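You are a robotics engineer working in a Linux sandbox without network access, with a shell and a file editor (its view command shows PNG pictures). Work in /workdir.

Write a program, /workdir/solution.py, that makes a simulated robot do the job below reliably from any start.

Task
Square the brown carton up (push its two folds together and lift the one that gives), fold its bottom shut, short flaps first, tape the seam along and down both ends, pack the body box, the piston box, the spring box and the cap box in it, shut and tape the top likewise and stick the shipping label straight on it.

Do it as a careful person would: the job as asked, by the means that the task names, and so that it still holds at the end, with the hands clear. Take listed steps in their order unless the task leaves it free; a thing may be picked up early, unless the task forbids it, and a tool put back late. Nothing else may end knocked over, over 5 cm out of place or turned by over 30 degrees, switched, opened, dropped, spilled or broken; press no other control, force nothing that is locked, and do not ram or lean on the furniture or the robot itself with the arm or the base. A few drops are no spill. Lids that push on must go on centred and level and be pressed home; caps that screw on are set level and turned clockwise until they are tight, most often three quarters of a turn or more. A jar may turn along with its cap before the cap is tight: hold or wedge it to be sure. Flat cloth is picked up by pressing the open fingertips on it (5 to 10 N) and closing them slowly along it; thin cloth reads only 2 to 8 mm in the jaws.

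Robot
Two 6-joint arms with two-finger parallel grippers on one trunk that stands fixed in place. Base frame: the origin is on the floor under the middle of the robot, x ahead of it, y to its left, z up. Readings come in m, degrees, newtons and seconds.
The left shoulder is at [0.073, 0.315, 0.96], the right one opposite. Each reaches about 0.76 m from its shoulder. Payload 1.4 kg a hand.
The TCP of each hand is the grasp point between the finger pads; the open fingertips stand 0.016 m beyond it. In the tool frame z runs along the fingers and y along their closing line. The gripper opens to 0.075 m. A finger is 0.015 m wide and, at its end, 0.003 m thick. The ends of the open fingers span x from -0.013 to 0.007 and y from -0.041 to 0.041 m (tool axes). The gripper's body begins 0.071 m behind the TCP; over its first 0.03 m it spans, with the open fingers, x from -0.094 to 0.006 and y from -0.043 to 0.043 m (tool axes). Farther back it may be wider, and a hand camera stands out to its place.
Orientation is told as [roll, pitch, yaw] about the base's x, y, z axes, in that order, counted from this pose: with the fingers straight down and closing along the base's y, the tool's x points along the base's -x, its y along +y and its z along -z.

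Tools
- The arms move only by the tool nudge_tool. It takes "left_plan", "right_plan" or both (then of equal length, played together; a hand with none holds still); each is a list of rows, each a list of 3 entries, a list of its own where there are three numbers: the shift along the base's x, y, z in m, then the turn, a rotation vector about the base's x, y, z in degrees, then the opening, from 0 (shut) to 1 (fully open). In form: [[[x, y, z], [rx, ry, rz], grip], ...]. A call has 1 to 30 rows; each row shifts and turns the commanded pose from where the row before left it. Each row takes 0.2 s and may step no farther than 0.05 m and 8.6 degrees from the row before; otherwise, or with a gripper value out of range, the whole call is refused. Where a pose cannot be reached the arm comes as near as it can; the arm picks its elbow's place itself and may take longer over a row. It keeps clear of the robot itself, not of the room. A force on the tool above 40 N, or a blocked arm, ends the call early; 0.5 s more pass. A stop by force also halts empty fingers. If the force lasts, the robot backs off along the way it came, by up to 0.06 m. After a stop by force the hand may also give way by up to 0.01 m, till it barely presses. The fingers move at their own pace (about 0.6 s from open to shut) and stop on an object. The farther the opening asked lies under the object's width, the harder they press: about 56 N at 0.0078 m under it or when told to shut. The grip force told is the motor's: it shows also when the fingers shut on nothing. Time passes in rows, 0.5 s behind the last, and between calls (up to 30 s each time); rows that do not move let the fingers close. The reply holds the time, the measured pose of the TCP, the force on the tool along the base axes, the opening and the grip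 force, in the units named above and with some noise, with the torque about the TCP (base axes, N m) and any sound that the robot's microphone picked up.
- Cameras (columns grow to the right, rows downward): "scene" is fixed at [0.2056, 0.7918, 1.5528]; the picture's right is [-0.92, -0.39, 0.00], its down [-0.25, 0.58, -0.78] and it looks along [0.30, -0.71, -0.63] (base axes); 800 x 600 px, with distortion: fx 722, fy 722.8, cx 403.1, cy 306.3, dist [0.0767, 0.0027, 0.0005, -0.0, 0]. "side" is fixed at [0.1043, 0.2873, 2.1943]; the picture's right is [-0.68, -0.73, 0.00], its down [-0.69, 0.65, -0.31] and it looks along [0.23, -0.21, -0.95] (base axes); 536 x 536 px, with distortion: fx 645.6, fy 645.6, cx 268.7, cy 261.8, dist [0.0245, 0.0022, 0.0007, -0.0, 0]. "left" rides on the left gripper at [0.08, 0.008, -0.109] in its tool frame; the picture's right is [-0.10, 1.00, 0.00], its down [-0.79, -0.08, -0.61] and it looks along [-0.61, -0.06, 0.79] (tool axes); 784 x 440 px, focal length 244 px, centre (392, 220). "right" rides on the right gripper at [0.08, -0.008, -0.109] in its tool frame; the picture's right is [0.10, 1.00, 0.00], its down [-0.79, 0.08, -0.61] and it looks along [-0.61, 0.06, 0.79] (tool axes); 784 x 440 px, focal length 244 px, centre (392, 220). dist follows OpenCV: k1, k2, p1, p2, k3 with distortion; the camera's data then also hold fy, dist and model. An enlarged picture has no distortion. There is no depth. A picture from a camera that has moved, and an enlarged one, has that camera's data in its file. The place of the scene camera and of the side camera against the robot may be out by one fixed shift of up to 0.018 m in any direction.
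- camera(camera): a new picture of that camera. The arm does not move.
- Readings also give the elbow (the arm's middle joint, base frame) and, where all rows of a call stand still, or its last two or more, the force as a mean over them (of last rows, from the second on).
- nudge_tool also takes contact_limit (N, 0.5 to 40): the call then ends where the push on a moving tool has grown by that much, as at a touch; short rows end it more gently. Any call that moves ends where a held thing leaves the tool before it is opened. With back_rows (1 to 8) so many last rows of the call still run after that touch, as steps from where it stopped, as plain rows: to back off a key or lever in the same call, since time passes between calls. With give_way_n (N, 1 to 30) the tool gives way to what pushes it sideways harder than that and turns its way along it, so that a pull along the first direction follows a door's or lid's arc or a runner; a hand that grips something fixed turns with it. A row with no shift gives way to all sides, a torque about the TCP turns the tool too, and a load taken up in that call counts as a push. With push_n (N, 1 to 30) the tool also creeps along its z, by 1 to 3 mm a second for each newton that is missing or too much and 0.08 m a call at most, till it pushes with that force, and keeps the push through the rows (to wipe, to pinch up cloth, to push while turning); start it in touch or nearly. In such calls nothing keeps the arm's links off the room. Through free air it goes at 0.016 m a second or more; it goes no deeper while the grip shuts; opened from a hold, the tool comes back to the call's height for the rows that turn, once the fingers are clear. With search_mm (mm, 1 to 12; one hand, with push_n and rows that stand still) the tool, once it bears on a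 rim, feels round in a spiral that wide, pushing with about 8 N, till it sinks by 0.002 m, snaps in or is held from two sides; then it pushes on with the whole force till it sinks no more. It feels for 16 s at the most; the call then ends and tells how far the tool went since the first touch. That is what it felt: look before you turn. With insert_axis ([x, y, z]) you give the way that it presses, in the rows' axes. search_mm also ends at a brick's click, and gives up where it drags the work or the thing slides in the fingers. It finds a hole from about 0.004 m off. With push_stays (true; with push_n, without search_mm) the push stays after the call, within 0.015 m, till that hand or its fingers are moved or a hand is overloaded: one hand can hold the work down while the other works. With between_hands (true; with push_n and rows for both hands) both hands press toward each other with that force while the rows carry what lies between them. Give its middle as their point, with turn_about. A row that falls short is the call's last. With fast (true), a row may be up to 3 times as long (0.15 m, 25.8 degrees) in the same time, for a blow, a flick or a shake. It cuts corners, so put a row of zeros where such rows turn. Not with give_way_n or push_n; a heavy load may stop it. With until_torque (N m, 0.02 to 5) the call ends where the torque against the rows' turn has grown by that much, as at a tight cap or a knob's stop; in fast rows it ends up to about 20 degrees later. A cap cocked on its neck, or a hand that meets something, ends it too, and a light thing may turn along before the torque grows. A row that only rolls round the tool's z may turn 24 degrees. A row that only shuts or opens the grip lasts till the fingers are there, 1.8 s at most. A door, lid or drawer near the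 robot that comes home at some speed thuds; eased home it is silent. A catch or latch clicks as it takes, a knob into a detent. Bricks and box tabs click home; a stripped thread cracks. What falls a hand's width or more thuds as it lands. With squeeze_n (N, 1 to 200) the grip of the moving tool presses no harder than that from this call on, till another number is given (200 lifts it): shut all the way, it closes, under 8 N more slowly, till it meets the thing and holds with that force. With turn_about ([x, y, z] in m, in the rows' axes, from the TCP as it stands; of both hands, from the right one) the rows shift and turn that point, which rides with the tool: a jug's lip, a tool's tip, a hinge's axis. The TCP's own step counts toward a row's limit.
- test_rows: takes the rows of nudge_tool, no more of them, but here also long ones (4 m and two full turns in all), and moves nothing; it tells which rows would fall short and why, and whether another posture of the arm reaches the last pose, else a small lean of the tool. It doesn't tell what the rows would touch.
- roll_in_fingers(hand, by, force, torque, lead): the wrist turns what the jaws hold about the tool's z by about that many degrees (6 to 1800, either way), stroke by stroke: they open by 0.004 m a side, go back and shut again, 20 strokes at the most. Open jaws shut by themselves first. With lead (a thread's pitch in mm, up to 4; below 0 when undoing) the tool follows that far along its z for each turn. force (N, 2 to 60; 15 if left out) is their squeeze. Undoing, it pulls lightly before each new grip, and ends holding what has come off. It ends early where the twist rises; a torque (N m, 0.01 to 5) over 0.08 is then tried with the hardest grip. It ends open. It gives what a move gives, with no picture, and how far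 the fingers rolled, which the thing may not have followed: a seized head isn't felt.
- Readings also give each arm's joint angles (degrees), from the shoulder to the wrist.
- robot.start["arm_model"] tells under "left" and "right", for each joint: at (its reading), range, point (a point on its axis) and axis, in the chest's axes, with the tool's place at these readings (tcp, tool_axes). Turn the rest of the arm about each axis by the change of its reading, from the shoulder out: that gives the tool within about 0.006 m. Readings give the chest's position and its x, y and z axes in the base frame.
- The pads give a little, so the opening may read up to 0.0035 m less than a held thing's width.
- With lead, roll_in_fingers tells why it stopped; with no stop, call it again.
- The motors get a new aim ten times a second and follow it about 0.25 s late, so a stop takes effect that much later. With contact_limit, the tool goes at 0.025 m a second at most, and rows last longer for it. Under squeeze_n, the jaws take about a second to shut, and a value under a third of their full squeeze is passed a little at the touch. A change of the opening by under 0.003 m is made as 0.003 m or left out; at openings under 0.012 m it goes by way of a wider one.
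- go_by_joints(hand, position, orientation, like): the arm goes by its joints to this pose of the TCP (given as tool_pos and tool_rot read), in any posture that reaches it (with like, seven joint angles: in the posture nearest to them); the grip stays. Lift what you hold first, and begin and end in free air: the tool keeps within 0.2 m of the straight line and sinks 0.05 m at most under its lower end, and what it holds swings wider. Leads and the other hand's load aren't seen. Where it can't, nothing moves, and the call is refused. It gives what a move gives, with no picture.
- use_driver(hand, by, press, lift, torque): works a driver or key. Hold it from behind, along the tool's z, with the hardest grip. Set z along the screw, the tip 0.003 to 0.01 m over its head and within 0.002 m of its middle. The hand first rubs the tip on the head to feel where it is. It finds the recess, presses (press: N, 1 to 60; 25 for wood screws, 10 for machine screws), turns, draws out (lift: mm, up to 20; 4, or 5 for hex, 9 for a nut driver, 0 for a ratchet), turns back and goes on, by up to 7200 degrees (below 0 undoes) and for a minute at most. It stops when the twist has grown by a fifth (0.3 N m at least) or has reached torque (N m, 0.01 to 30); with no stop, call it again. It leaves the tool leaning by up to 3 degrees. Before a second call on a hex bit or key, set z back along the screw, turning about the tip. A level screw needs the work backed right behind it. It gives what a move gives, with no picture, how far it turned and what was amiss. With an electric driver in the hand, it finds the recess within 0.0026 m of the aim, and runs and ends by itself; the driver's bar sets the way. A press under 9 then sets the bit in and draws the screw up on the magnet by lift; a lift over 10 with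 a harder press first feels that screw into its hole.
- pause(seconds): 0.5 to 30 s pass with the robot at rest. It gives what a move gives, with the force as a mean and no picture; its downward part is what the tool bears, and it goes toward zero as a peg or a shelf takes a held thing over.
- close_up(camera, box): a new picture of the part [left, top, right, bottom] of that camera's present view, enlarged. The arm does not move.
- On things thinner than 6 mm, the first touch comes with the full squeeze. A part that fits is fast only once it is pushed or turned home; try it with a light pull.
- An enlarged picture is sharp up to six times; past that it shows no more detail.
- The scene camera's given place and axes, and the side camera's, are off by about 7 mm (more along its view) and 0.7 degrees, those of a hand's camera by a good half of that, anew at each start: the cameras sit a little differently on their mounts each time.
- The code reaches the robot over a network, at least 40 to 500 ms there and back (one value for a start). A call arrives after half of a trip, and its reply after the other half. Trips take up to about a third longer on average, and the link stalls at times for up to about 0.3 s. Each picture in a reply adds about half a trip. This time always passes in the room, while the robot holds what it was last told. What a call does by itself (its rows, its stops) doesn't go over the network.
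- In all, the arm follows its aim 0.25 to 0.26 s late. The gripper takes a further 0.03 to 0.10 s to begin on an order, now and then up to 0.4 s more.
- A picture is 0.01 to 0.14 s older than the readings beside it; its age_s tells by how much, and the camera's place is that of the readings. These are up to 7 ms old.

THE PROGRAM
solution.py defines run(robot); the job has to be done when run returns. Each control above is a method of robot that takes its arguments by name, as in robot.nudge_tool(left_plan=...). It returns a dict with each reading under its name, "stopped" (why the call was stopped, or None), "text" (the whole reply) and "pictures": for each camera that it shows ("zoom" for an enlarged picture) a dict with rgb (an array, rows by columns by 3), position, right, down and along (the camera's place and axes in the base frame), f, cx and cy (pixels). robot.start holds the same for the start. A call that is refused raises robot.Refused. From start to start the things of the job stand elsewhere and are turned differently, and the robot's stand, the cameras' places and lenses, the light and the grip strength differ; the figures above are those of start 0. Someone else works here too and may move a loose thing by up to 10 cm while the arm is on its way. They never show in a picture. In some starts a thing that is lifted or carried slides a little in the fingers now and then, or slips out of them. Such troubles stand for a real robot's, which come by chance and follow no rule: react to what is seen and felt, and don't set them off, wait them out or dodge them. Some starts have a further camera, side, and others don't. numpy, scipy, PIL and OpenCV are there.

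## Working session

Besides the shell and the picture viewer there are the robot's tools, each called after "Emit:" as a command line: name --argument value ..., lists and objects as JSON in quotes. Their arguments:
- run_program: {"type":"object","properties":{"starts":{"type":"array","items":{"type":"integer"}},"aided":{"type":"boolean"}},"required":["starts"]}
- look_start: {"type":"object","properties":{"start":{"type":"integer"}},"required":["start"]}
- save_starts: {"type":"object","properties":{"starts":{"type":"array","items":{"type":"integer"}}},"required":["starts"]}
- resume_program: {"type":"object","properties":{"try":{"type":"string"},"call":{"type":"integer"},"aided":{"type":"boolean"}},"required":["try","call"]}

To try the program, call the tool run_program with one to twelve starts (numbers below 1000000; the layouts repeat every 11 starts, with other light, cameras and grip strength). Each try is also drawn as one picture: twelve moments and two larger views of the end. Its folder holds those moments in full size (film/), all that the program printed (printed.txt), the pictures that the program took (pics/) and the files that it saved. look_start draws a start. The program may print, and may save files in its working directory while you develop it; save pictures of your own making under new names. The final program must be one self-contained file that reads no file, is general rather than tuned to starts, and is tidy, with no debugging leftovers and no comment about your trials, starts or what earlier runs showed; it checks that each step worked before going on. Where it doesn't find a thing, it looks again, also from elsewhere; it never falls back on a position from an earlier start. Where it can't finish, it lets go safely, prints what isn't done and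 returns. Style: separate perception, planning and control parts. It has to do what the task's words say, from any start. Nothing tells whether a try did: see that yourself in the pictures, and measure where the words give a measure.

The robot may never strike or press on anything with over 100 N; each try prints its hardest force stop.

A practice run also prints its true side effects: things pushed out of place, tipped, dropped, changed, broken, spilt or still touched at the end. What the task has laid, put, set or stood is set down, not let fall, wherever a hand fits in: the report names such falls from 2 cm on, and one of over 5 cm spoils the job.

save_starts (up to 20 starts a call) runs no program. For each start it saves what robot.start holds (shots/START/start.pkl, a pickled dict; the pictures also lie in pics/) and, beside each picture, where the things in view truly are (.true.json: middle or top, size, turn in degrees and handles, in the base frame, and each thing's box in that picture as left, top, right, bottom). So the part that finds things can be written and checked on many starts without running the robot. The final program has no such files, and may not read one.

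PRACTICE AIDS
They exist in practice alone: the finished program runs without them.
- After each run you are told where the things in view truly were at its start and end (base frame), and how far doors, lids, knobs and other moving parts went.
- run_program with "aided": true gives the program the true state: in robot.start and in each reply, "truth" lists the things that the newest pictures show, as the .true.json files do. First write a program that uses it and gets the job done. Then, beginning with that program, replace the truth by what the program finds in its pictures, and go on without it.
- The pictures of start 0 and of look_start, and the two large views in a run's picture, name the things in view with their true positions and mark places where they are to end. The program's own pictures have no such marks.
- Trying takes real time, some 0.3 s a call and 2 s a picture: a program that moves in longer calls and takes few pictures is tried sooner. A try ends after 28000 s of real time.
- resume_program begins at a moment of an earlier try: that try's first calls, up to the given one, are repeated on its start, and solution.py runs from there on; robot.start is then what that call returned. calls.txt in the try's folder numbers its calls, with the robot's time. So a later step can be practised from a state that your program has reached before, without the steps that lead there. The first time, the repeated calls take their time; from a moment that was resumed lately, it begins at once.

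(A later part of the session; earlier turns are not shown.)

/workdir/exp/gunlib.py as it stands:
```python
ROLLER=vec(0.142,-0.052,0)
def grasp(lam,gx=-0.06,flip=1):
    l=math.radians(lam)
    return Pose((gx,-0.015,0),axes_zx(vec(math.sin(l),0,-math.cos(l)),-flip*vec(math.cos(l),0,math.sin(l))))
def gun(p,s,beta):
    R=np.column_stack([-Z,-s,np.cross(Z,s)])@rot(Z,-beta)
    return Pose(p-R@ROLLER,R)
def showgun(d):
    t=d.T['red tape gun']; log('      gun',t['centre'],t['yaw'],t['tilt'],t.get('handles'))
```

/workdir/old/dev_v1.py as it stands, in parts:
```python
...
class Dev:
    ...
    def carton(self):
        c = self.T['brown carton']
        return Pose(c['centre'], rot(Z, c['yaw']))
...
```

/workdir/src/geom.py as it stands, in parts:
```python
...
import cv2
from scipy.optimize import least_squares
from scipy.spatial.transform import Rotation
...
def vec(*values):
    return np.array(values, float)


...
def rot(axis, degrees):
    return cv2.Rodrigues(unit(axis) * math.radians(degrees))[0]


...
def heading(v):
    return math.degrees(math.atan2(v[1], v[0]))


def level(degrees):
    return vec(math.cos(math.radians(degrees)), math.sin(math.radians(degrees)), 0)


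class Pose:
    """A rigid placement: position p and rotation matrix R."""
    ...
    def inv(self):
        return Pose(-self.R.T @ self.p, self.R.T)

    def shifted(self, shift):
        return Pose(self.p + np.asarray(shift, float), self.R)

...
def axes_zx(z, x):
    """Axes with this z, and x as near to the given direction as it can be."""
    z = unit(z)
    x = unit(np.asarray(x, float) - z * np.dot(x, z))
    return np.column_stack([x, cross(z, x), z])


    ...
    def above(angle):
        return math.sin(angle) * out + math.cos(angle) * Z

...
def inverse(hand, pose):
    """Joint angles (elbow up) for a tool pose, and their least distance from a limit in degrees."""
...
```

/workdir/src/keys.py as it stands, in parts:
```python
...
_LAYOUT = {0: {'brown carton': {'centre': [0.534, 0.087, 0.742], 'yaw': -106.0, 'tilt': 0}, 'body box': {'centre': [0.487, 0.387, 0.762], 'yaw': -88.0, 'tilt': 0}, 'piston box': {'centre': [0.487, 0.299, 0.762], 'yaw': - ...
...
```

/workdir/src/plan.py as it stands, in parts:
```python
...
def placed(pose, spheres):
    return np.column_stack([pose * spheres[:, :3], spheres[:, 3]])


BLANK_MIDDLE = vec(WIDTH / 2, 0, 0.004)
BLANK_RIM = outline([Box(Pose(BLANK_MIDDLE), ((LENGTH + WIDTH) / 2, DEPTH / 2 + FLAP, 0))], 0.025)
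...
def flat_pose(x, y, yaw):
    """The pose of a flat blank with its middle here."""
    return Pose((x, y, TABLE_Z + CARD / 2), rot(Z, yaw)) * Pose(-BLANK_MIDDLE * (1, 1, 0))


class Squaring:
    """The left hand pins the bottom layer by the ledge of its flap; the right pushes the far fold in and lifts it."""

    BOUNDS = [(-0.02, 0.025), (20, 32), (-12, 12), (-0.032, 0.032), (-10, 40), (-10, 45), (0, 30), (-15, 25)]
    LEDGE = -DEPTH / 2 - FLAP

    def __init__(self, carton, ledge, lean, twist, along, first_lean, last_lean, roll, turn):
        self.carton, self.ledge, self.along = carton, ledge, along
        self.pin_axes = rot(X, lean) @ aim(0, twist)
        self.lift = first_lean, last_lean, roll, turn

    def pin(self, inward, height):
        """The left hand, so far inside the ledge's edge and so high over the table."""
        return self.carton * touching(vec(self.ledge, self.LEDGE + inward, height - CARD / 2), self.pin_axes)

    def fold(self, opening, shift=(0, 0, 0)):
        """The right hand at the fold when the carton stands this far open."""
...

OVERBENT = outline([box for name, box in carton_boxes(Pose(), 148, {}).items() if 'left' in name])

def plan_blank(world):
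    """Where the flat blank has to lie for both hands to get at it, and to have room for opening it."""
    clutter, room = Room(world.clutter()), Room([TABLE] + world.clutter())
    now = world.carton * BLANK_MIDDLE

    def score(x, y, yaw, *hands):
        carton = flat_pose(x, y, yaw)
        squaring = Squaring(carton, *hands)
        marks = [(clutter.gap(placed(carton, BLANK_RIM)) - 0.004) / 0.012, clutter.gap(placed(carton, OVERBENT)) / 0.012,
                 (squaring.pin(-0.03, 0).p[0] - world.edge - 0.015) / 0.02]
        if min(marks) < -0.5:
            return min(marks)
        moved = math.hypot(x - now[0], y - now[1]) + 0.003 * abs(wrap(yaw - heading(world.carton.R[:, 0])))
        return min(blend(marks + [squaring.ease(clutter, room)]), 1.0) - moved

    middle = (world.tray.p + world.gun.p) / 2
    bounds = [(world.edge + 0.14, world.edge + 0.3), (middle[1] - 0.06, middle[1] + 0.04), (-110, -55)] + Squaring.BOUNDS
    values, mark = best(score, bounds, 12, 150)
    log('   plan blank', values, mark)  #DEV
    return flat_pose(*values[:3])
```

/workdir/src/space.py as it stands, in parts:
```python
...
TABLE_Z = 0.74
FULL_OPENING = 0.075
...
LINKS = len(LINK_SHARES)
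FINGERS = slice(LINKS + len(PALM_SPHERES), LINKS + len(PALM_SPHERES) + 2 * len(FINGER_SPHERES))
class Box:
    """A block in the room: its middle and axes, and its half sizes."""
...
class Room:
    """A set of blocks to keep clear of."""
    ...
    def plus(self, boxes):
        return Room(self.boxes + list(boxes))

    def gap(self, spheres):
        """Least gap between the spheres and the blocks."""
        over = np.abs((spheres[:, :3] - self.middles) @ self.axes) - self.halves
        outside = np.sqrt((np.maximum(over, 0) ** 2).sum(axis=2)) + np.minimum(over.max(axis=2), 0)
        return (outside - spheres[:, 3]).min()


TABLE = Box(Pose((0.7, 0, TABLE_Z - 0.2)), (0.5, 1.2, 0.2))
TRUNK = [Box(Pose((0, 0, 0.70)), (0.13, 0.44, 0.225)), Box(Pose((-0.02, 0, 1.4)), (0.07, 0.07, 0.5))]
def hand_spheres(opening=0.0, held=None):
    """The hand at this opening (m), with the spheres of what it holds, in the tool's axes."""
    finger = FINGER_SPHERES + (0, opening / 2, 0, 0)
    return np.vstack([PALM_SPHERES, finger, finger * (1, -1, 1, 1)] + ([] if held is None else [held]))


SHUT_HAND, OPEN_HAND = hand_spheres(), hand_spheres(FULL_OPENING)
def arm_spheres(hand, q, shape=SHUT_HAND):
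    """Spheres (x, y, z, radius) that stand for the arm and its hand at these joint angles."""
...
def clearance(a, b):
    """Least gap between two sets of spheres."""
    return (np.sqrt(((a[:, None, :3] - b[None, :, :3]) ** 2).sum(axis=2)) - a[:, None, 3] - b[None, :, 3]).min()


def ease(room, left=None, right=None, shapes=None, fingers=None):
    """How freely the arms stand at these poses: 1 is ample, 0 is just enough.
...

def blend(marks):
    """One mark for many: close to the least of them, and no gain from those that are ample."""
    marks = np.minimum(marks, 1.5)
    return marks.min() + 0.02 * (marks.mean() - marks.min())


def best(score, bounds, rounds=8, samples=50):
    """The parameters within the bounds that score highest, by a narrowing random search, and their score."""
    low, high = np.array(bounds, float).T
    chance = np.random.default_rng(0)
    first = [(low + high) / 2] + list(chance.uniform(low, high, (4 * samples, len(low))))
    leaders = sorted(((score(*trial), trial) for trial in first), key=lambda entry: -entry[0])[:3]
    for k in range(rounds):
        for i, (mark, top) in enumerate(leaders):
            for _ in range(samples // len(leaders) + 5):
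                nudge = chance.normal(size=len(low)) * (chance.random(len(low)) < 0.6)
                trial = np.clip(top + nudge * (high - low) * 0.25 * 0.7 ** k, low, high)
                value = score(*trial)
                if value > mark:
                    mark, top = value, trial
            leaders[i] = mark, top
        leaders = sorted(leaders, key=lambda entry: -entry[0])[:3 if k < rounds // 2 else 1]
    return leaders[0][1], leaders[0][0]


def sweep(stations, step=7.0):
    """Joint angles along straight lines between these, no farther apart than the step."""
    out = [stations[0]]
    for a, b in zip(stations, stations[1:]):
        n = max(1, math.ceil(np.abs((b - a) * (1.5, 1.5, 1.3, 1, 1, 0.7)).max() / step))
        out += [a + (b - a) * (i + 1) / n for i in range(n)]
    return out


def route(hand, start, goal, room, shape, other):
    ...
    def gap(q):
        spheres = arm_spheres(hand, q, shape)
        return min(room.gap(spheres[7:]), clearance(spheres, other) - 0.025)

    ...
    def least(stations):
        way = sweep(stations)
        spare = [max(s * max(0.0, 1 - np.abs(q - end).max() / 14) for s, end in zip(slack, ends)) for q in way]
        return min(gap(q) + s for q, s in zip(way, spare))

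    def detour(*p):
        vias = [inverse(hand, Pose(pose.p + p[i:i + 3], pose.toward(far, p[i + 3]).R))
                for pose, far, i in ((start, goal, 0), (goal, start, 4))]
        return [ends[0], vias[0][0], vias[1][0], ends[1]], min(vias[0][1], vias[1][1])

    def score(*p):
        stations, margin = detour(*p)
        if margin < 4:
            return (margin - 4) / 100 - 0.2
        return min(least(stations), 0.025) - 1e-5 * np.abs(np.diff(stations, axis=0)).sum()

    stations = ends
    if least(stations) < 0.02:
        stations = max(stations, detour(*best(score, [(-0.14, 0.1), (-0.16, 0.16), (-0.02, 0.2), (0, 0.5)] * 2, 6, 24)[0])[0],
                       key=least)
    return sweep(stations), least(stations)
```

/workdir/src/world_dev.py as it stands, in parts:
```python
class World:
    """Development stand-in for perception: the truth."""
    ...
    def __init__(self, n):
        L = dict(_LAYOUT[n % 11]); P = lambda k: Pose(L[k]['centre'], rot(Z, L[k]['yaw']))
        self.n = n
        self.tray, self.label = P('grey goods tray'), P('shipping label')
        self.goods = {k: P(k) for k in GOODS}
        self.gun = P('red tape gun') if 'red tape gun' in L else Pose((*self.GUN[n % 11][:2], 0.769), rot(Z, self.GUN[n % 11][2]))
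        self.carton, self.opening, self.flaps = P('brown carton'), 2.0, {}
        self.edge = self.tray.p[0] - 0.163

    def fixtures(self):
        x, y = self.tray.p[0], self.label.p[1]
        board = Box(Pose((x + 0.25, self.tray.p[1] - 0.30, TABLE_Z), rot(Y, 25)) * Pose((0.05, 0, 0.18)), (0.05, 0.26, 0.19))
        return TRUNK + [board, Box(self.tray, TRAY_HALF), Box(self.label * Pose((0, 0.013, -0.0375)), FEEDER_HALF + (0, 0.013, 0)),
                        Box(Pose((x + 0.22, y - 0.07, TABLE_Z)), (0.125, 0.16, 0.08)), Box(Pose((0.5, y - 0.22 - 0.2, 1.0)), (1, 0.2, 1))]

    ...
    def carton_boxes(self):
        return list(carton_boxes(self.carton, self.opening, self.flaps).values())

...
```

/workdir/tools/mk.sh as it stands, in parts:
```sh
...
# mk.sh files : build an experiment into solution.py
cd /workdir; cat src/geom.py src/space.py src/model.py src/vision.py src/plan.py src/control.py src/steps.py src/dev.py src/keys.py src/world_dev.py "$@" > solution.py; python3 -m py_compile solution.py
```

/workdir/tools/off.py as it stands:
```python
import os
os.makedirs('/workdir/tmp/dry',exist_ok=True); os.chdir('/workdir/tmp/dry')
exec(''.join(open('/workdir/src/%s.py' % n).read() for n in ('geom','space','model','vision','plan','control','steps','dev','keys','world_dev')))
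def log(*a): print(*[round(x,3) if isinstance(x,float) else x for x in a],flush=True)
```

View /workdir/tmp/m.png

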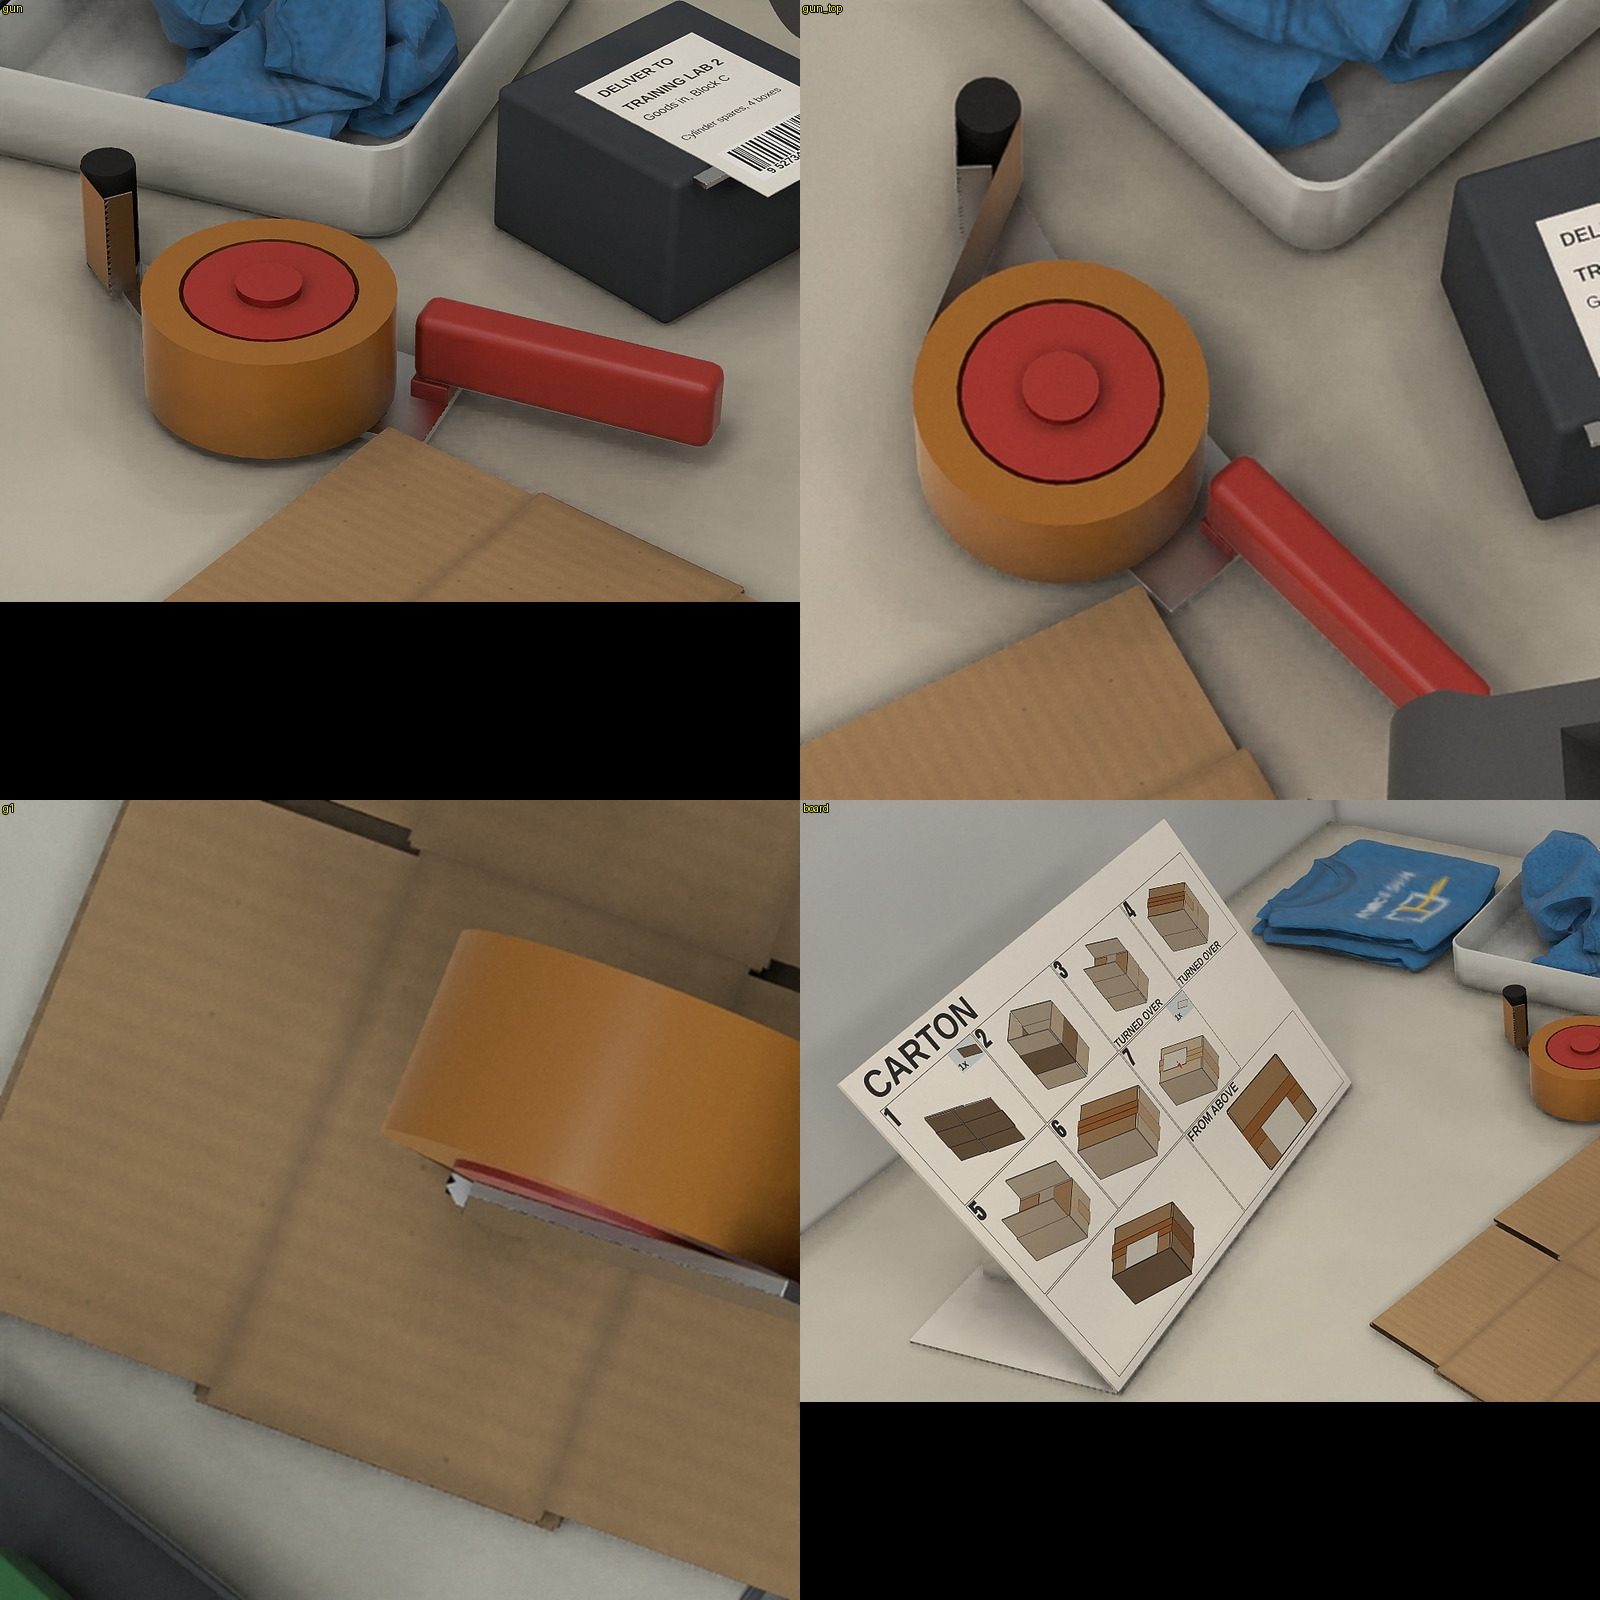

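```bash
cd /workdir; cat > tmp/gs2.py <<'EOF'
exec(open('/workdir/tools/off.py').read())
exec(open('/workdir/exp/gunlib.py').read())
def path(c,psi,zt,bA,b1,b2,bB,tilt=0):
    s=level(psi); h=0.109+0.011
    P=lambda a,z:vec(c[0],c[1],zt+z)+a*s
    return [gun(P(-h,-0.045),s,bA),gun(P(-h,0.0),s,b1),gun(P(0,0.011),s,b2),gun(P(h,0.011),s,bB),gun(P(h,-0.045),s,bB),gun(P(h,-0.045),s,-25)]
room=Room([TABLE]+TRUNK)
hand=sys.argv[1]
for flip in (1,-1):
 for c in [(0.42,0.0),(0.42,0.1),(0.48,-0.08),(0.5,0.1),(0.55,0.05)]:
  for psi0 in range(-180,180,60):
    def score(psi,lam,gx,bA,b1,b2,bB):
        G=grasp(lam,gx,flip)
        return min(inverse(hand,g*G)[1] for zt in (0.848,0.92) for g in path(c,psi,zt,bA,b1,b2,bB))
    p,m=best(score,[(psi0,psi0+60),(0,65) if flip>0 else (-10,15),(-0.1,-0.055),(-15,10),(-45,0),(-70,-10),(-75,-52)],6,30)
    if m>-3: print(hand,flip,c,p.round(2),round(m,1))
EOF
python3 tmp/gs2.py right > tmp/o1 & python3 tmp/gs2.py left > tmp/o2; wait; cat tmp/o1 tmp/o2
```

```text
right 1 (0.42, 0.0) [-164.77   10.3    -0.06  -13.98  -30.91  -61.08  -52.  ] 3.1
right 1 (0.48, -0.08) [-178.05   11.72   -0.06  -13.9   -22.03  -59.3   -52.  ] 2.7
right 1 (0.48, -0.08) [180.    15.25  -0.06 -14.28 -37.66 -68.83 -52.  ] 0.1
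right -1 (0.42, 0.0) [-180.     15.     -0.09  -15.    -31.38  -57.71  -52.  ] 3.1
right -1 (0.42, 0.0) [120.    -1.72  -0.09  -2.07 -14.45 -29.01 -52.  ] 36.1
right -1 (0.42, 0.0) [150.31  15.    -0.1   -4.91 -41.94 -37.04 -52.  ] 43.5
right -1 (0.42, 0.1) [-180.     15.     -0.09  -15.    -28.48  -11.57  -52.  ] 21.3
right -1 (0.42, 0.1) [120.    -2.21  -0.06 -10.52 -38.32 -40.85 -52.  ] 27.2
right -1 (0.42, 0.1) [150.94  15.    -0.06   1.2  -35.76 -43.92 -52.  ] 47.8
right -1 (0.48, -0.08) [120.     5.04  -0.09 -12.37 -28.59 -12.2  -52.  ] 39.5
right -1 (0.48, -0.08) [135.87  15.    -0.08  -7.03  -1.06 -26.07 -52.  ] 44.0
right -1 (0.5, 0.1) [-180.     -3.15   -0.08  -15.    -19.77  -15.84  -52.  ] 7.9
right -1 (0.5, 0.1) [120.    -6.91  -0.06 -11.78  -9.76 -54.42 -52.  ] 24.9
right -1 (0.5, 0.1) [138.19   9.95  -0.06  -0.02 -40.89 -37.26 -52.  ] 50.5
right -1 (0.55, 0.05) [120.    -2.01  -0.06   4.29 -23.48 -53.5  -52.  ] 36.5
right -1 (0.55, 0.05) [133.13  11.58  -0.06  -7.41 -26.64 -10.   -52.  ] 51.4
left 1 (0.42, 0.1) [120.    40.22  -0.06 -15.   -19.85 -37.76 -52.  ] -2.6
left 1 (0.42, 0.1) [129.88  39.26  -0.07 -15.   -30.28 -18.41 -52.  ] 3.6
left 1 (0.5, 0.1) [123.52  37.38  -0.06 -15.   -25.14 -60.72 -52.  ] -0.7
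left -1 (0.42, 0.0) [ 60.     9.75  -0.09  -0.49 -26.79 -10.   -52.  ] 40.9
left -1 (0.42, 0.0) [ 65.47  15.    -0.07   3.38 -28.06 -10.   -52.  ] 42.7
left -1 (0.42, 0.1) [ 60.     4.97  -0.07   8.13   0.   -31.81 -52.  ] 32.7
left -1 (0.42, 0.1) [ 74.54   9.79  -0.1   -6.4   -3.48 -12.81 -52.  ] 35.5
left -1 (0.42, 0.1) [128.33   5.44  -0.06 -15.   -18.27 -18.94 -52.03] 2.0
left -1 (0.48, -0.08) [ 59.57  12.69  -0.08  -4.37 -24.9  -10.   -52.  ] 49.8
left -1 (0.48, -0.08) [ 60.    15.    -0.06  -5.49 -43.29 -43.34 -52.  ] 49.9
left -1 (0.5, 0.1) [ 59.71  -0.75  -0.1   -8.53 -23.04 -36.26 -52.02] 38.8
left -1 (0.5, 0.1) [ 83.8   15.    -0.09  -5.85   0.   -30.76 -52.  ] 44.9
left -1 (0.5, 0.1) [120.    15.    -0.1  -15.   -38.28 -28.71 -52.  ] 2.6
left -1 (0.55, 0.05) [ 60.     2.63  -0.07 -10.71   0.   -22.67 -52.09] 44.7
left -1 (0.55, 0.05) [ 76.57  15.    -0.07 -14.42 -45.   -45.88 -52.  ] 49.0
left -1 (0.55, 0.05) [120.     3.12  -0.06 -15.   -25.67 -34.18 -52.  ] 9.2
```

```bash
cd /workdir
python3 - <<'EOF'
s=open('src/space.py').read()
a=s.index('def blend(marks):'); b=s.index('def sweep(')
s=s[:a]+'''def blend(marks):
    """One mark for many: a little under the least of them."""
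    marks = np.asarray(marks, float)
    return marks.min() - math.log(np.exp(8 * (marks.min() - marks)).sum()) / 8


def best(score, bounds, samples=150, climbs=3, enough=1.0):
    """The parameters within the bounds that score highest, climbing from the best of many trials, and their score."""
    low, high = np.array(bounds, float).T

    def cost(shares):
        return -min(score(*(low + shares * (high - low))), 1.6)

    trials = np.vstack([np.full(len(low), 0.5), np.random.default_rng(0).random((samples, len(low)))])
    results = []
    for start in sorted(trials, key=cost)[:climbs]:
        results.append(minimize(cost, start, method='SLSQP', bounds=[(0, 1)] * len(low), options={'eps': 2e-3, 'ftol': 2e-3, 'maxiter': 25}))
        if -results[-1].fun > enough:
            break
    top = min(results, key=lambda result: result.fun)
    return low + np.clip(top.x, 0, 1) * (high - low), -top.fun


'''+s[b:]
a=s.index('    def score(*p):\n        stations, margin'); 
s=s[:a]+'''    def score(*p):
        stations, margin = detour(*p)
        if margin < -10:
            return margin / 14 - 5
        return blend([(margin - 4) / 8, least(stations) / 0.02, 1.4]) - 5e-4 * np.abs(np.diff(stations, axis=0)).sum()

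    stations = ends
    if least(stations) < 0.02:
        values, _ = best(score, [(-0.14, 0.1), (-0.16, 0.16), (-0.02, 0.2), (0, 0.5)] * 2, 60, 2, 0.7)
        if detour(*values)[1] > 2:
            stations = max(stations, detour(*values)[0], key=least)
    return sweep(stations), least(stations)
'''
open('src/space.py','w').write(s)
s=open('src/geom.py').read()
s=s.replace('import least_squares','import minimize')
open('src/geom.py','w').write(s)
s=open('src/world_dev.py').read()
s=s.replace("L = dict(_LAYOUT[n % 11]);","L = dict(_LAYOUT[n % 11]); L.setdefault('grey goods tray', {'centre': [0.498, 0.243, 0.745], 'yaw': -90});")
s=s.replace("self.edge = self.tray.p[0] - 0.163","self.edge = self.tray.p[0] - 0.16; self.gun_home = self.gun")
s=s.replace("Box(Pose((x + 0.22, y - 0.07, TABLE_Z)), (0.125, 0.16, 0.08))","Box(Pose((x + 0.215, self.tray.p[1] - 0.645 - 0.15, TABLE_Z)), (0.125, 0.15, 0.08))")
open('src/world_dev.py','w').write(s)
s=open('src/plan.py').read()
s=s.replace('''        if min(marks) < -0.5:
            return min(marks)
''','')
s=s.replace("return min(blend(marks + [squaring.ease(clutter, room)]), 1.0) - moved","return blend(marks + [squaring.ease(clutter, room), 1.2]) - moved")
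s=s.replace("best(score, bounds, 12, 150)","best(score, bounds, enough=0.6)")
s=s.replace("middle = (world.tray.p + world.gun.p) / 2","middle = (world.tray.p + world.gun_home.p) / 2")
s=s.replace('''OVERBENT =''','''def gun_spheres():
    handle = [(*(HANDLE + (x, 0, 0)), 0.018) for x in (-0.05, -0.025, 0, 0.025, 0.05)]
    roll = [(*(ROLL + 0.028 * level(angle)), GUN_HEIGHT) for angle in range(0, 360, 45)]
    nose = [(*(ROLLER + share * (ROLL - ROLLER) + (0, 0, z)), 0.015) for share in (0, 0.2, 0.4) for z in (-0.014, 0.014)]
    return np.array(handle + roll + nose)


GUN_SPHERES = gun_spheres()
GUN_GRIP = 0.7


def gun_grasp(facing, lean, along):
    """The tool in the gun's axes, across the handle. `facing` is 1 with the camera toward the nose, -1 toward the butt."""
    fingers = rot(Y, -lean) @ -Z
    return Pose((along, HANDLE[1], 0.002), axes_zx(fingers, facing * X))


def lying_gun(x, y, yaw, height=0.0):
    return Pose((x, y, TABLE_Z + GUN_HEIGHT + height), rot(Z, yaw))


GUN_GRASPS = {-1: [(10, 45), (-0.085, -0.062)], 1: [(-22, 10), (-0.075, -0.052)]}


def gun_ease(world, gun, grasp):
    """How well the right hand can take or leave the gun here, from above."""
    clutter = Room(world.clutter(gun=False) + (world.carton_boxes() if world.opening > 10 else []))
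    shapes = {'right': hand_spheres(GUN_GRIP * FULL_OPENING)}
    hand = gun * grasp
    return blend([ease(clutter, right=hand, shapes=shapes, fingers=clutter), ease(clutter, right=hand.shifted(0.06 * Z), shapes=shapes),
                  (clutter.gap(placed(gun, GUN_SPHERES)) - 0.004) / 0.015, (gun.p[0] - world.edge - 0.045) / 0.03])


def plan_gun_stand(world):
    """Where the gun waits with its nose toward the robot, out of the way, and how the hand holds it for taping."""
    home = world.gun_home.p

    def score(x, y, yaw, *grasp):
        gun = lying_gun(x, y, yaw)
        intrusion = max((gun * (HANDLE - (0.06, 0, 0)))[1] + 0.011, (gun * ROLL)[1] + 0.04) - home[1]
        return blend([gun_ease(world, gun, gun_grasp(1, *grasp)), 1.0]) - 10 * intrusion - 3 * (x - world.edge)

    values, mark = best(score, [(world.edge + 0.05, world.edge + 0.15), (home[1] - 0.05, home[1] + 0.03), (155, 190)] + GUN_GRASPS[1])
    log('   plan stand', values, mark, gun_ease(world, lying_gun(*values[:3]), gun_grasp(1, *values[3:])), values[:2] - (world.edge, home[1]))  #DEV
    return lying_gun(*values[:3]), gun_grasp(1, *values[3:])


def plan_gun_turn(world, taping_grasp):
    """A place on the bench where the hand can hold the gun either way round, and the grasp that reaches its home."""
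    height = 0.012 if world.opening < 10 else 0.0

    def score(x, y, yaw, *values):
        gun, grasp = lying_gun(x, y, yaw, height), gun_grasp(-1, *values)
        marks = [gun_ease(world, gun, grasp), gun_ease(world, gun, taping_grasp), gun_ease(world, world.gun_home, grasp)]
        if height:
            inside = (LENGTH + WIDTH) / 2 - 0.03, DEPTH / 2 + FLAP - 0.03
            marks += list((inside - np.abs(world.carton.inv() * (gun * ROLL) - BLANK_MIDDLE)[:2]) / 0.03)
        return blend(marks)

    place = [(world.edge + 0.05, world.edge + 0.3), (world.gun_home.p[1] - 0.03, world.tray.p[1] - 0.15)]
    values, mark = max((best(score, place + [yaws] + GUN_GRASPS[-1], 80, 2) for yaws in ((60, 150), (-110, -30))), key=lambda option: option[1])
    log('   plan turn', values, mark)  #DEV
    return lying_gun(*values[:3], height), gun_grasp(-1, *values[3:])


OVERBENT =''')
open('src/plan.py','w').write(s)
EOF
cat > tmp/p1.py <<'EOF'
exec(open('/workdir/tools/off.py').read())
for n in map(int,sys.argv[1:]):
    w=World(n); t=time.time(); print(n,(w.carton*BLANK_MIDDLE)[:2],round(heading(w.carton.R[:,0])))
    stand,g=plan_gun_stand(w); plan_gun_turn(w,g); w.gun=stand; C=plan_blank(w)
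EOF
time (python3 tmp/p1.py 0 1 2 3 4 5 > tmp/o1 & python3 tmp/p1.py 6 7 8 9 10 > tmp/o2; wait); cat tmp/o1 tmp/o2
```

```text
0 [0.513 0.015] -106
   plan stand [  0.466  -0.228 181.857 -10.718  -0.06 ] 0.408 1.025 [ 0.078 -0.003]
   plan turn [  0.481  -0.08  -49.756  25.373  -0.071] 0.4
   plan blank [   0.537    0.036 -105.849   -0.015   22.004   -1.451   -0.016   -8.06    -1.137   29.857   -2.753] -0.585
1 [ 0.448 -0.061] -69
   plan stand [  0.378  -0.336 179.846 -15.757  -0.062] 0.771 1.156 [ 0.084 -0.038]
   plan turn [  0.465  -0.1   -56.655  10.     -0.071] 1.457
   plan blank [  0.503  -0.079 -84.931  -0.002  31.972   8.078   0.032   8.452  11.13   13.858 -15.   ] 0.598
2 [0.406 0.04 ] -84
   plan stand [  0.311  -0.248 177.848  -2.971  -0.061] 0.696 1.112 [ 0.081 -0.031]
   plan turn [  0.412  -0.03  -42.205  13.015  -0.069] 1.354
   plan blank [  0.455   0.014 -87.529   0.012  29.561   8.441   0.03   15.42    4.889  18.354 -15.   ] 0.648
3 [0.436 0.094] -78
   plan stand [  0.368  -0.193 181.768  -3.349  -0.061] 0.687 1.065 [ 0.08  -0.029]
   plan turn [  0.392  -0.001 -31.881  29.119  -0.072] 0.642
   plan blank [   0.474    0.071 -109.685   -0.017   30.125   -5.881    0.012   33.301   -6.076   25.17   -15.   ] 0.382
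4 [0.529 0.056] 19
   plan stand [  0.371  -0.288 167.749  -8.792  -0.061] 0.576 1.028 [ 0.078 -0.027]
   plan turn [  0.418  -0.001 -40.275  10.     -0.062] 1.444
   plan blank [  0.529  -0.038 -95.54    0.02   31.512  -1.025   0.029  18.605   7.138  27.437 -15.   ] 0.272
5 [0.548 0.098] -88
   plan stand [  0.435  -0.19  181.031 -14.6    -0.065] 0.531 1.278 [ 0.097 -0.015]
   plan turn [  0.466   0.013 -38.841  42.692  -0.077] 0.071
   plan blank [  0.521   0.077 -94.026  -0.02   28.789   8.468  -0.026  29.65    1.347  30.    -15.   ] 0.303
6 [0.403 0.09 ] -90
   plan stand [  0.318  -0.192 180.652 -15.611  -0.074] 0.466 1.088 [ 0.08  -0.007]
   plan turn [  0.429   0.007 -38.094  13.01   -0.069] -0.267
   plan blank [  0.423   0.076 -94.     -0.02   20.05    9.93   -0.032  32.423 -10.     28.166 -13.442] 0.439
7 [ 0.445 -0.014] -72
   plan stand [  0.364  -0.34  180.959 -16.136  -0.062] 0.852 1.024 [ 0.077 -0.047]
   plan turn [  0.415   0.013 -37.911  21.961  -0.08 ] -1.0
   plan blank [   0.482   -0.054 -107.579   -0.019   28.573   -0.54     0.006   18.489  -10.      29.343  -15.   ] 1.025
8 [0.478 0.031] -72
   plan stand [  0.421  -0.262 181.99  -11.125  -0.067] 0.923 1.244 [ 0.083 -0.05 ]
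   plan turn [  0.443  -0.054 -47.904  10.     -0.079] 1.549
   plan blank [   0.537    0.006 -106.182    0.005   32.      12.      -0.003   36.783   -2.796   30.     -15.   ] 0.647
9 [ 0.466 -0.071] -99
   plan stand [  0.44   -0.323 180.398 -16.557  -0.062] 0.685 1.204 [ 0.102 -0.033]
   plan turn [  0.46   -0.129 -60.045  10.     -0.062] 1.585
   plan blank [   0.556   -0.066 -102.209    0.025   32.      -8.252   -0.019   36.771    3.515   16.888  -15.   ] -0.029
10 [0.536 0.138] -66
   plan stand [  0.421  -0.15  181.816 -21.488  -0.058] 0.924 1.255 [ 0.083 -0.05 ]
   plan turn [  0.485   0.001 -44.861  20.59   -0.079] 0.259
   plan blank [  0.532   0.111 -72.184  -0.018  31.236  10.243  -0.032  22.112  15.273  29.953  -7.801] -0.931
real	0m6.764s
user	0m11.679s
sys	0m0.136s
```

```bash
cd /workdir; python3 - <<'EOF'
s=open('src/plan.py').read()
s=s.replace("(-10, 40), (-10, 45), (0, 30), (-15, 25)]","(-10, 40), (-10, 45), (0, 42), (-30, 25)]")
s=s.replace("((60, 150), (-110, -30))","((60, 150), (-110, -15))")
s=s.replace("    return flat_pose(*values[:3])","    world.dbg = values  #DEV\n    return flat_pose(*values[:3])")
open('src/plan.py','w').write(s)
EOF
cat >> tools/off.py <<'EOF'
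def explain(room,left=None,right=None,shapes=None,fingers=None):
    o=[];A=[]
    for hand,pose in (('left',left),('right',right)):
        if pose is not None:
            q,m=inverse(hand,pose); s=arm_spheres(hand,q,(shapes or {}).get(hand,SHUT_HAND)); A.append(s)
            k=int(np.argmin([room.gap(s[i:i+1]) for i in range(7,FINGERS.start)]))+7
            o.append('%s q%s m%.0f room%.0f(%d)%s'%(hand[0],q.round().astype(int).tolist(),m,1000*room.gap(s[7:FINGERS.start]),k-LINKS,'' if fingers is None else ' fing%.0f'%(1000*fingers.gap(s[FINGERS]))))
    print('     ',' | '.join(o),'arms%.0f'%(1000*clearance(*A)) if len(A)==2 else '')
EOF
cat > tmp/p1.py <<'EOF'
exec(open('/workdir/tools/off.py').read())
for n in map(int,sys.argv[1:]):
    w=World(n); t=time.time(); print(n,(w.carton*BLANK_MIDDLE)[:2],round(heading(w.carton.R[:,0])))
    stand,g=plan_gun_stand(w); plan_gun_turn(w,g); w.gun=stand; C=plan_blank(w)
    if n in (0,9,10,4):
        S=Squaring(C,*w.dbg[3:]); cl=Room(w.clutter()); room=cl.plus([TABLE]); sh={'right':OPEN_HAND}
        print('     ',cl.gap(placed(C,BLANK_RIM)).round(3),cl.gap(placed(C,OVERBENT)).round(3),(S.pin(-0.03,0).p[0]-w.edge).round(3))
        explain(room,S.pin(-0.02,0.004),S.fold(2,(0.014,0,0)),sh,cl)
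        for o in (45,90,146): explain(room,S.pin(0.004,0.004),S.fold(o),sh)
EOF
time (python3 tmp/p1.py 0 1 2 3 4 5 > tmp/o1 & python3 tmp/p1.py 6 7 8 9 10 > tmp/o2; wait); cat tmp/o1 tmp/o2 | grep -v stand
```

```text
0 [0.513 0.015] -106
   plan turn [  0.476  -0.052 -45.614  25.372  -0.071] 0.4
   plan blank [   0.603    0.035 -101.838   -0.02    31.999   11.959   -0.032   26.172   -1.518   40.434   24.323] -0.026
      0.01 0.001 0.077
      l q[22, 35, 126, -14, 83, -82] m36 room34(8) fing79 | r q[19, 47, 92, 11, 91, 33] m70 room41(1) fing10 arms176
      l q[21, 38, 120, -11, 83, -82] m36 room34(8) | r q[17, 45, 75, 30, 68, 26] m53 room119(8) arms141
      l q[21, 38, 120, -11, 83, -82] m36 room34(8) | r q[20, 60, 47, 39, 45, 22] m25 room150(8) arms108
      l q[21, 38, 120, -11, 83, -82] m36 room34(8) | r q[26, 77, 34, 18, 44, 35] m13 room98(8) arms66
1 [ 0.448 -0.061] -69
   plan turn [  0.435  -0.124 -56.968  12.25   -0.062] 1.464
   plan blank [  0.484  -0.068 -94.165  -0.001  31.645   8.654  -0.032  26.775  -6.724  10.273 -24.118] 0.372
2 [0.406 0.04 ] -84
   plan turn [  0.409  -0.077 111.191  11.061  -0.07 ] 1.354
   plan blank [  0.451   0.001 -88.852  -0.019  22.215   2.511   0.032   3.855   2.537  40.886 -30.   ] 0.991
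3 [0.436 0.094] -78
   plan turn [  0.391   0.004 -36.93   17.802  -0.084] 0.642
   plan blank [  0.503   0.082 -77.895  -0.01   30.017  -4.721   0.014  16.797  15.145  31.658 -22.106] 0.012
4 [0.529 0.056] 19
   plan turn [  0.419  -0.002 -40.206  10.     -0.062] 1.443
   plan blank [   0.52    -0.031 -101.996    0.02    25.098   -4.55     0.031   23.263   15.79    21.186  -27.508] 0.09
      0.018 0.007 0.081
      l q[50, 39, 112, 11, 109, -54] m63 room51(3) fing130 | r q[9, 42, 102, 9, 86, 26] m73 room36(8) fing18 arms115
      l q[48, 42, 107, 13, 108, -56] m62 room51(3) | r q[10, 36, 90, 26, 76, 43] m62 room136(3) arms98
      l q[48, 42, 107, 13, 108, -56] m62 room51(3) | r q[15, 43, 74, 31, 68, 66] m52 room178(2) arms88
      l q[48, 42, 107, 13, 108, -56] m62 room51(3) | r q[23, 58, 65, 19, 70, 76] m42 room115(3) arms69
5 [0.548 0.098] -88
   plan turn [  0.452   0.021 -34.743  42.689  -0.077] 0.071
   plan blank [   0.553    0.071 -106.621    0.025   32.     -12.      -0.016   26.404    5.067   29.687  -30.   ] 0.438
6 [0.403 0.09 ] -90
   plan turn [  0.435   0.039 -33.077  29.617  -0.078] -0.267
   plan blank [   0.438    0.064 -101.011   -0.002   31.504    4.901   -0.026   39.958  -10.      24.634  -14.166] 0.245
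7 [ 0.445 -0.014] -72
   plan turn [  0.462  -0.088 105.     27.5    -0.074] -1.0
   plan blank [   0.504   -0.054 -103.348   -0.017   24.268    1.122    0.004   24.617  -10.      34.135  -25.526] 1.019
8 [0.478 0.031] -72
   plan turn [  0.443  -0.054 -48.123  10.     -0.071] 1.559
   plan blank [  0.535   0.023 -92.279   0.013  29.633  -0.61    0.027  27.479  10.135  34.739 -30.   ] 0.582
9 [ 0.466 -0.071] -99
   plan turn [  0.459  -0.12  -58.929  10.     -0.062] 1.585
   plan blank [   0.565   -0.067 -101.377    0.015   32.     -11.156   -0.03    38.541    1.704   18.014  -30.   ] -0.029
      0.012 0.001 0.079
      l q[51, 51, 95, 16, 119, -52] m59 room36(3) fing125 | r q[9, 35, 123, -18, 91, 25] m52 room25(1) fing7 arms92
      l q[49, 54, 89, 18, 118, -54] m60 room36(3) | r q[7, 33, 95, 25, 76, 41] m63 room125(1) arms63
      l q[49, 54, 89, 18, 118, -54] m60 room36(3) | r q[12, 56, 47, 61, 62, 58] m26 room173(3) arms85
      l q[49, 54, 89, 18, 118, -54] m60 room36(3) | r q[20, 72, 34, 51, 61, 68] m13 room109(3) arms70
10 [0.536 0.138] -66
   plan turn [  0.486   0.002 -47.266  10.316  -0.062] 0.266
   plan blank [  0.524   0.091 -65.435   0.016  29.082   8.295   0.018  30.549  27.764  35.135 -26.793] -0.934
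      -0.006 -0.006 0.013
      l q[49, 36, 119, 8, 115, -22] m56 room57(1) fing61 | r q[20, 70, 48, 31, 75, 4] m27 room5(8) fing25 arms135
      l q[46, 37, 117, 7, 114, -26] m58 room57(1) | r q[19, 73, 26, 51, 60, 25] m4 room113(8) arms109
      l q[46, 37, 117, 7, 114, -26] m58 room57(1) | r q[24, 71, 29, 42, 48, 54] m7 room158(3) arms92
      l q[46, 37, 117, 7, 114, -26] m58 room57(1) | r q[32, 73, 46, 12, 47, 69] m25 room91(3) arms34
real	0m6.878s
user	0m12.132s
sys	0m0.088s
```

```bash
cd /workdir; python3 - <<'EOF'
s=open('src/space.py').read()
a=s.index('def best('); b=s.index('def sweep(')
s=s[:a]+'''def best(score, bounds, rounds=30, tries=2, enough=0.8):
    """The parameters within the bounds that score highest, by an evolution strategy, and their score."""
    low, high = np.array(bounds, float).T
    chance, count = np.random.default_rng(0), 12 + 3 * len(low)
    weights = np.log(count // 3 + 0.5) - np.log(np.arange(count // 3) + 1)
    weights /= weights.sum()
    top, top_mark = None, -np.inf
    for _ in range(tries):
        middle, spread = np.full(len(low), 0.5), np.eye(len(low)) * 0.09
        for k in range(rounds):
            trials = middle + chance.normal(size=(count * (1 if k else 3), len(low))) @ np.linalg.cholesky(spread).T
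            trials = np.clip(trials, 0, 1)
            marks = np.array([score(*(low + trial * (high - low))) for trial in trials])
            order = np.argsort(-marks)[:len(weights)]
            if marks[order[0]] > top_mark:
                top, top_mark = trials[order[0]], marks[order[0]]
            steps = trials[order] - middle
            middle, spread = middle + weights @ steps, 0.65 * spread + 0.35 * (steps.T * weights) @ steps
            if k > 4 and marks[order[0]] - marks[order[-1]] < 0.015:
                break
        if top_mark > enough:
            break
    return low + top * (high - low), top_mark


'''+s[b:]
s=s.replace("* 2, 60, 2, 0.7)","* 2, 8, 2, 0.4)")
open('src/space.py','w').write(s)
s=open('src/geom.py').read()
s=s.replace('from scipy.optimize import minimize\n','')
open('src/geom.py','w').write(s)
s=open('src/plan.py').read()
s=s.replace("GUN_GRASPS[-1], 80, 2)","GUN_GRASPS[-1], 20, 1)")
s=s.replace('''    return blend([ease(clutter, right=hand, shapes=shapes, fingers=clutter), ease(clutter, right=hand.shifted(0.06 * Z), shapes=shapes),
                  (clutter.gap(placed(gun, GUN_SPHERES)) - 0.004) / 0.015, (gun.p[0] - world.edge - 0.045) / 0.03])''','''    marks = [ease(clutter, right=hand, shapes=shapes, fingers=clutter), ease(clutter, right=hand.shifted(0.06 * Z), shapes=shapes)]
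    if gun is not world.gun_home:
        marks += [(clutter.gap(placed(gun, GUN_SPHERES)) - 0.004) / 0.015, (gun.p[0] - world.edge - 0.045) / 0.03]
    return blend(marks)''')
open('src/plan.py','w').write(s)
EOF
time (python3 tmp/p1.py 0 1 2 3 4 5 > tmp/o1 & python3 tmp/p1.py 6 7 8 9 10 > tmp/o2; wait); cat tmp/o1 tmp/o2
```

```text
0 [0.513 0.015] -106
   plan stand [  0.47   -0.225 181.801 -16.249  -0.065] 0.408 1.133 [ 0.082 -0.   ]
   plan turn [  0.481  -0.073 -52.843  13.159  -0.071] 1.258
   plan blank [   0.598    0.024 -108.424    0.011   29.612    6.275   -0.025   22.698   -0.706   42.     -25.435] 0.194
      0.012 0.005 0.078
      l q[27, 37, 120, -7, 88, -83] m35 room51(8) fing106 | r q[19, 46, 94, 14, 92, 40] m72 room32(1) fing6 arms135
      l q[26, 40, 114, -4, 88, -83] m35 room53(8) | r q[14, 43, 82, 25, 68, 54] m60 room108(3) arms144
      l q[26, 40, 114, -4, 88, -83] m35 room53(8) | r q[16, 57, 60, 24, 46, 76] m38 room129(3) arms110
      l q[26, 40, 114, -4, 88, -83] m35 room53(8) | r q[22, 79, 41, 6, 46, 89] m19 room67(3) arms59
1 [ 0.448 -0.061] -69
   plan stand [  0.382  -0.336 180.793 -11.236  -0.052] 0.774 1.19 [ 0.088 -0.038]
   plan turn [  0.441  -0.101 -54.965  10.     -0.062] 1.618
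   plan blank [  0.522  -0.085 -87.833   0.015  31.015  -3.079   0.032   6.629  15.663  17.022 -28.657] 0.799
2 [0.406 0.04 ] -84
   plan stand [  0.31   -0.25  175.946 -13.441  -0.057] 0.697 1.086 [ 0.08  -0.033]
   plan turn [  0.365  -0.02  -39.683  10.     -0.062] 1.582
   plan blank [  0.477   0.001 -86.132   0.02   31.915   7.671   0.031   8.613   6.344  28.391 -28.796] 1.04
3 [0.436 0.094] -78
   plan stand [  0.366  -0.194 181.764  -2.808  -0.068] 0.683 1.02 [ 0.078 -0.03 ]
   plan turn [  0.394   0.007 -35.713  12.473  -0.072] 1.647
   plan blank [   0.478    0.071 -108.655   -0.008   25.382    0.887   -0.      32.873   -6.816   37.171  -22.294] 0.401
4 [0.529 0.056] 19
   plan stand [  0.374  -0.279 181.859  -6.593  -0.068] 0.588 1.137 [ 0.081 -0.018]
   plan turn [  0.419  -0.001 -38.92   10.     -0.067] 1.459
   plan blank [  0.524  -0.043 -85.358  -0.02   32.     10.755   0.028  13.749  12.626  42.    -29.683] 0.591
      0.018 0.013 0.062
      l q[52, 35, 124, -7, 109, -41] m51 room54(1) fing138 | r q[6, 62, 60, 43, 76, 5] m38 room40(1) fing28 arms196
      l q[49, 37, 120, -6, 108, -44] m55 room54(1) | r q[4, 61, 48, 57, 56, 23] m26 room114(1) arms191
      l q[49, 37, 120, -6, 108, -44] m55 room54(1) | r q[8, 59, 54, 41, 37, 53] m32 room131(2) arms176
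      l q[49, 37, 120, -6, 108, -44] m55 room54(1) | r q[16, 67, 64, 5, 35, 74] m33 room68(3) arms88
5 [0.548 0.098] -88
   plan stand [  0.417  -0.201 164.737  -9.542  -0.065] 0.568 1.082 [ 0.079 -0.026]
   plan turn [  0.466  -0.004 -39.233  15.713  -0.077] 1.01
   plan blank [   0.56     0.052 -102.664    0.018   31.118   10.155    0.032   15.092    9.358   42.     -29.425] 0.927
6 [0.403 0.09 ] -90
   plan stand [  0.317  -0.192 180.848   0.718  -0.063] 0.465 1.075 [ 0.079 -0.007]
   plan turn [  0.391   0.016 -31.908  23.5    -0.063] 1.016
   plan blank [  0.453   0.065 -81.547   0.002  29.41   -7.725   0.023  20.361  14.284  17.251 -30.   ] 0.623
7 [ 0.445 -0.014] -72
   plan stand [  0.366  -0.339 181.052 -15.996  -0.065] 0.85 1.064 [ 0.079 -0.046]
   plan turn [  0.405  -0.048 -46.54   10.021  -0.062] 1.608
   plan blank [   0.48    -0.053 -108.127    0.005   30.435    9.678    0.011   21.96    -3.89    16.553  -27.331] 1.03
8 [0.478 0.031] -72
   plan stand [  0.423  -0.262 181.822 -10.524  -0.058] 0.926 1.323 [ 0.085 -0.05 ]
   plan turn [  0.443  -0.055 -48.954  10.     -0.067] 1.546
   plan blank [   0.554    0.006 -103.71    -0.018   31.456    2.431   -0.032   33.131   -8.487   40.213  -30.   ] 0.809
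9 [ 0.466 -0.071] -99
   plan stand [  0.475  -0.334 181.197 -18.909  -0.073] 0.689 1.197 [ 0.137 -0.044]
   plan turn [  0.458  -0.098 -56.08   10.369  -0.062] 1.601
   plan blank [  0.528  -0.07  -93.756   0.016  31.263  -0.169  -0.001  20.687  17.366   9.793 -30.   ] 0.087
      0.028 0.004 0.032
      l q[56, 45, 104, 11, 114, -42] m64 room49(3) fing146 | r q[3, 44, 97, 16, 79, 13] m72 room28(1) fing3 arms123
      l q[53, 47, 99, 12, 113, -45] m65 room49(3) | r q[7, 38, 85, 34, 76, 31] m54 room124(1) arms98
      l q[53, 47, 99, 12, 113, -45] m65 room49(3) | r q[15, 42, 70, 43, 75, 56] m45 room200(3) arms75
      l q[53, 47, 99, 12, 113, -45] m65 room49(3) | r q[25, 54, 65, 33, 77, 66] m43 room133(3) arms65
10 [0.536 0.138] -66
   plan stand [  0.423  -0.15  181.843  -5.086  -0.052] 0.924 1.286 [ 0.085 -0.05 ]
   plan turn [  0.49    0.01  -33.985  23.069  -0.075] 0.626
   plan blank [  0.537   0.111 -66.491  -0.016  28.928  -3.079   0.032  40.     45.      8.655 -27.84 ] -0.916
      -0.006 -0.006 0.014
      l q[45, 37, 117, 17, 118, -23] m58 room49(3) fing9 | r q[22, 69, 56, 15, 78, 9] m34 room1(8) fing41 arms143
      l q[41, 39, 115, 16, 117, -27] m60 room49(3) | r q[25, 60, 54, 22, 78, 28] m32 room109(8) arms79
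      l q[41, 39, 115, 16, 117, -27] m60 room49(3) | r q[34, 59, 48, 24, 82, 51] m27 room182(8) arms35
      l q[41, 39, 115, 16, 117, -27] m60 room49(3) | r q[43, 71, 41, 19, 87, 58] m19 room107(8) arms17
real	0m26.370s
user	0m43.879s
sys	0m0.057s
```

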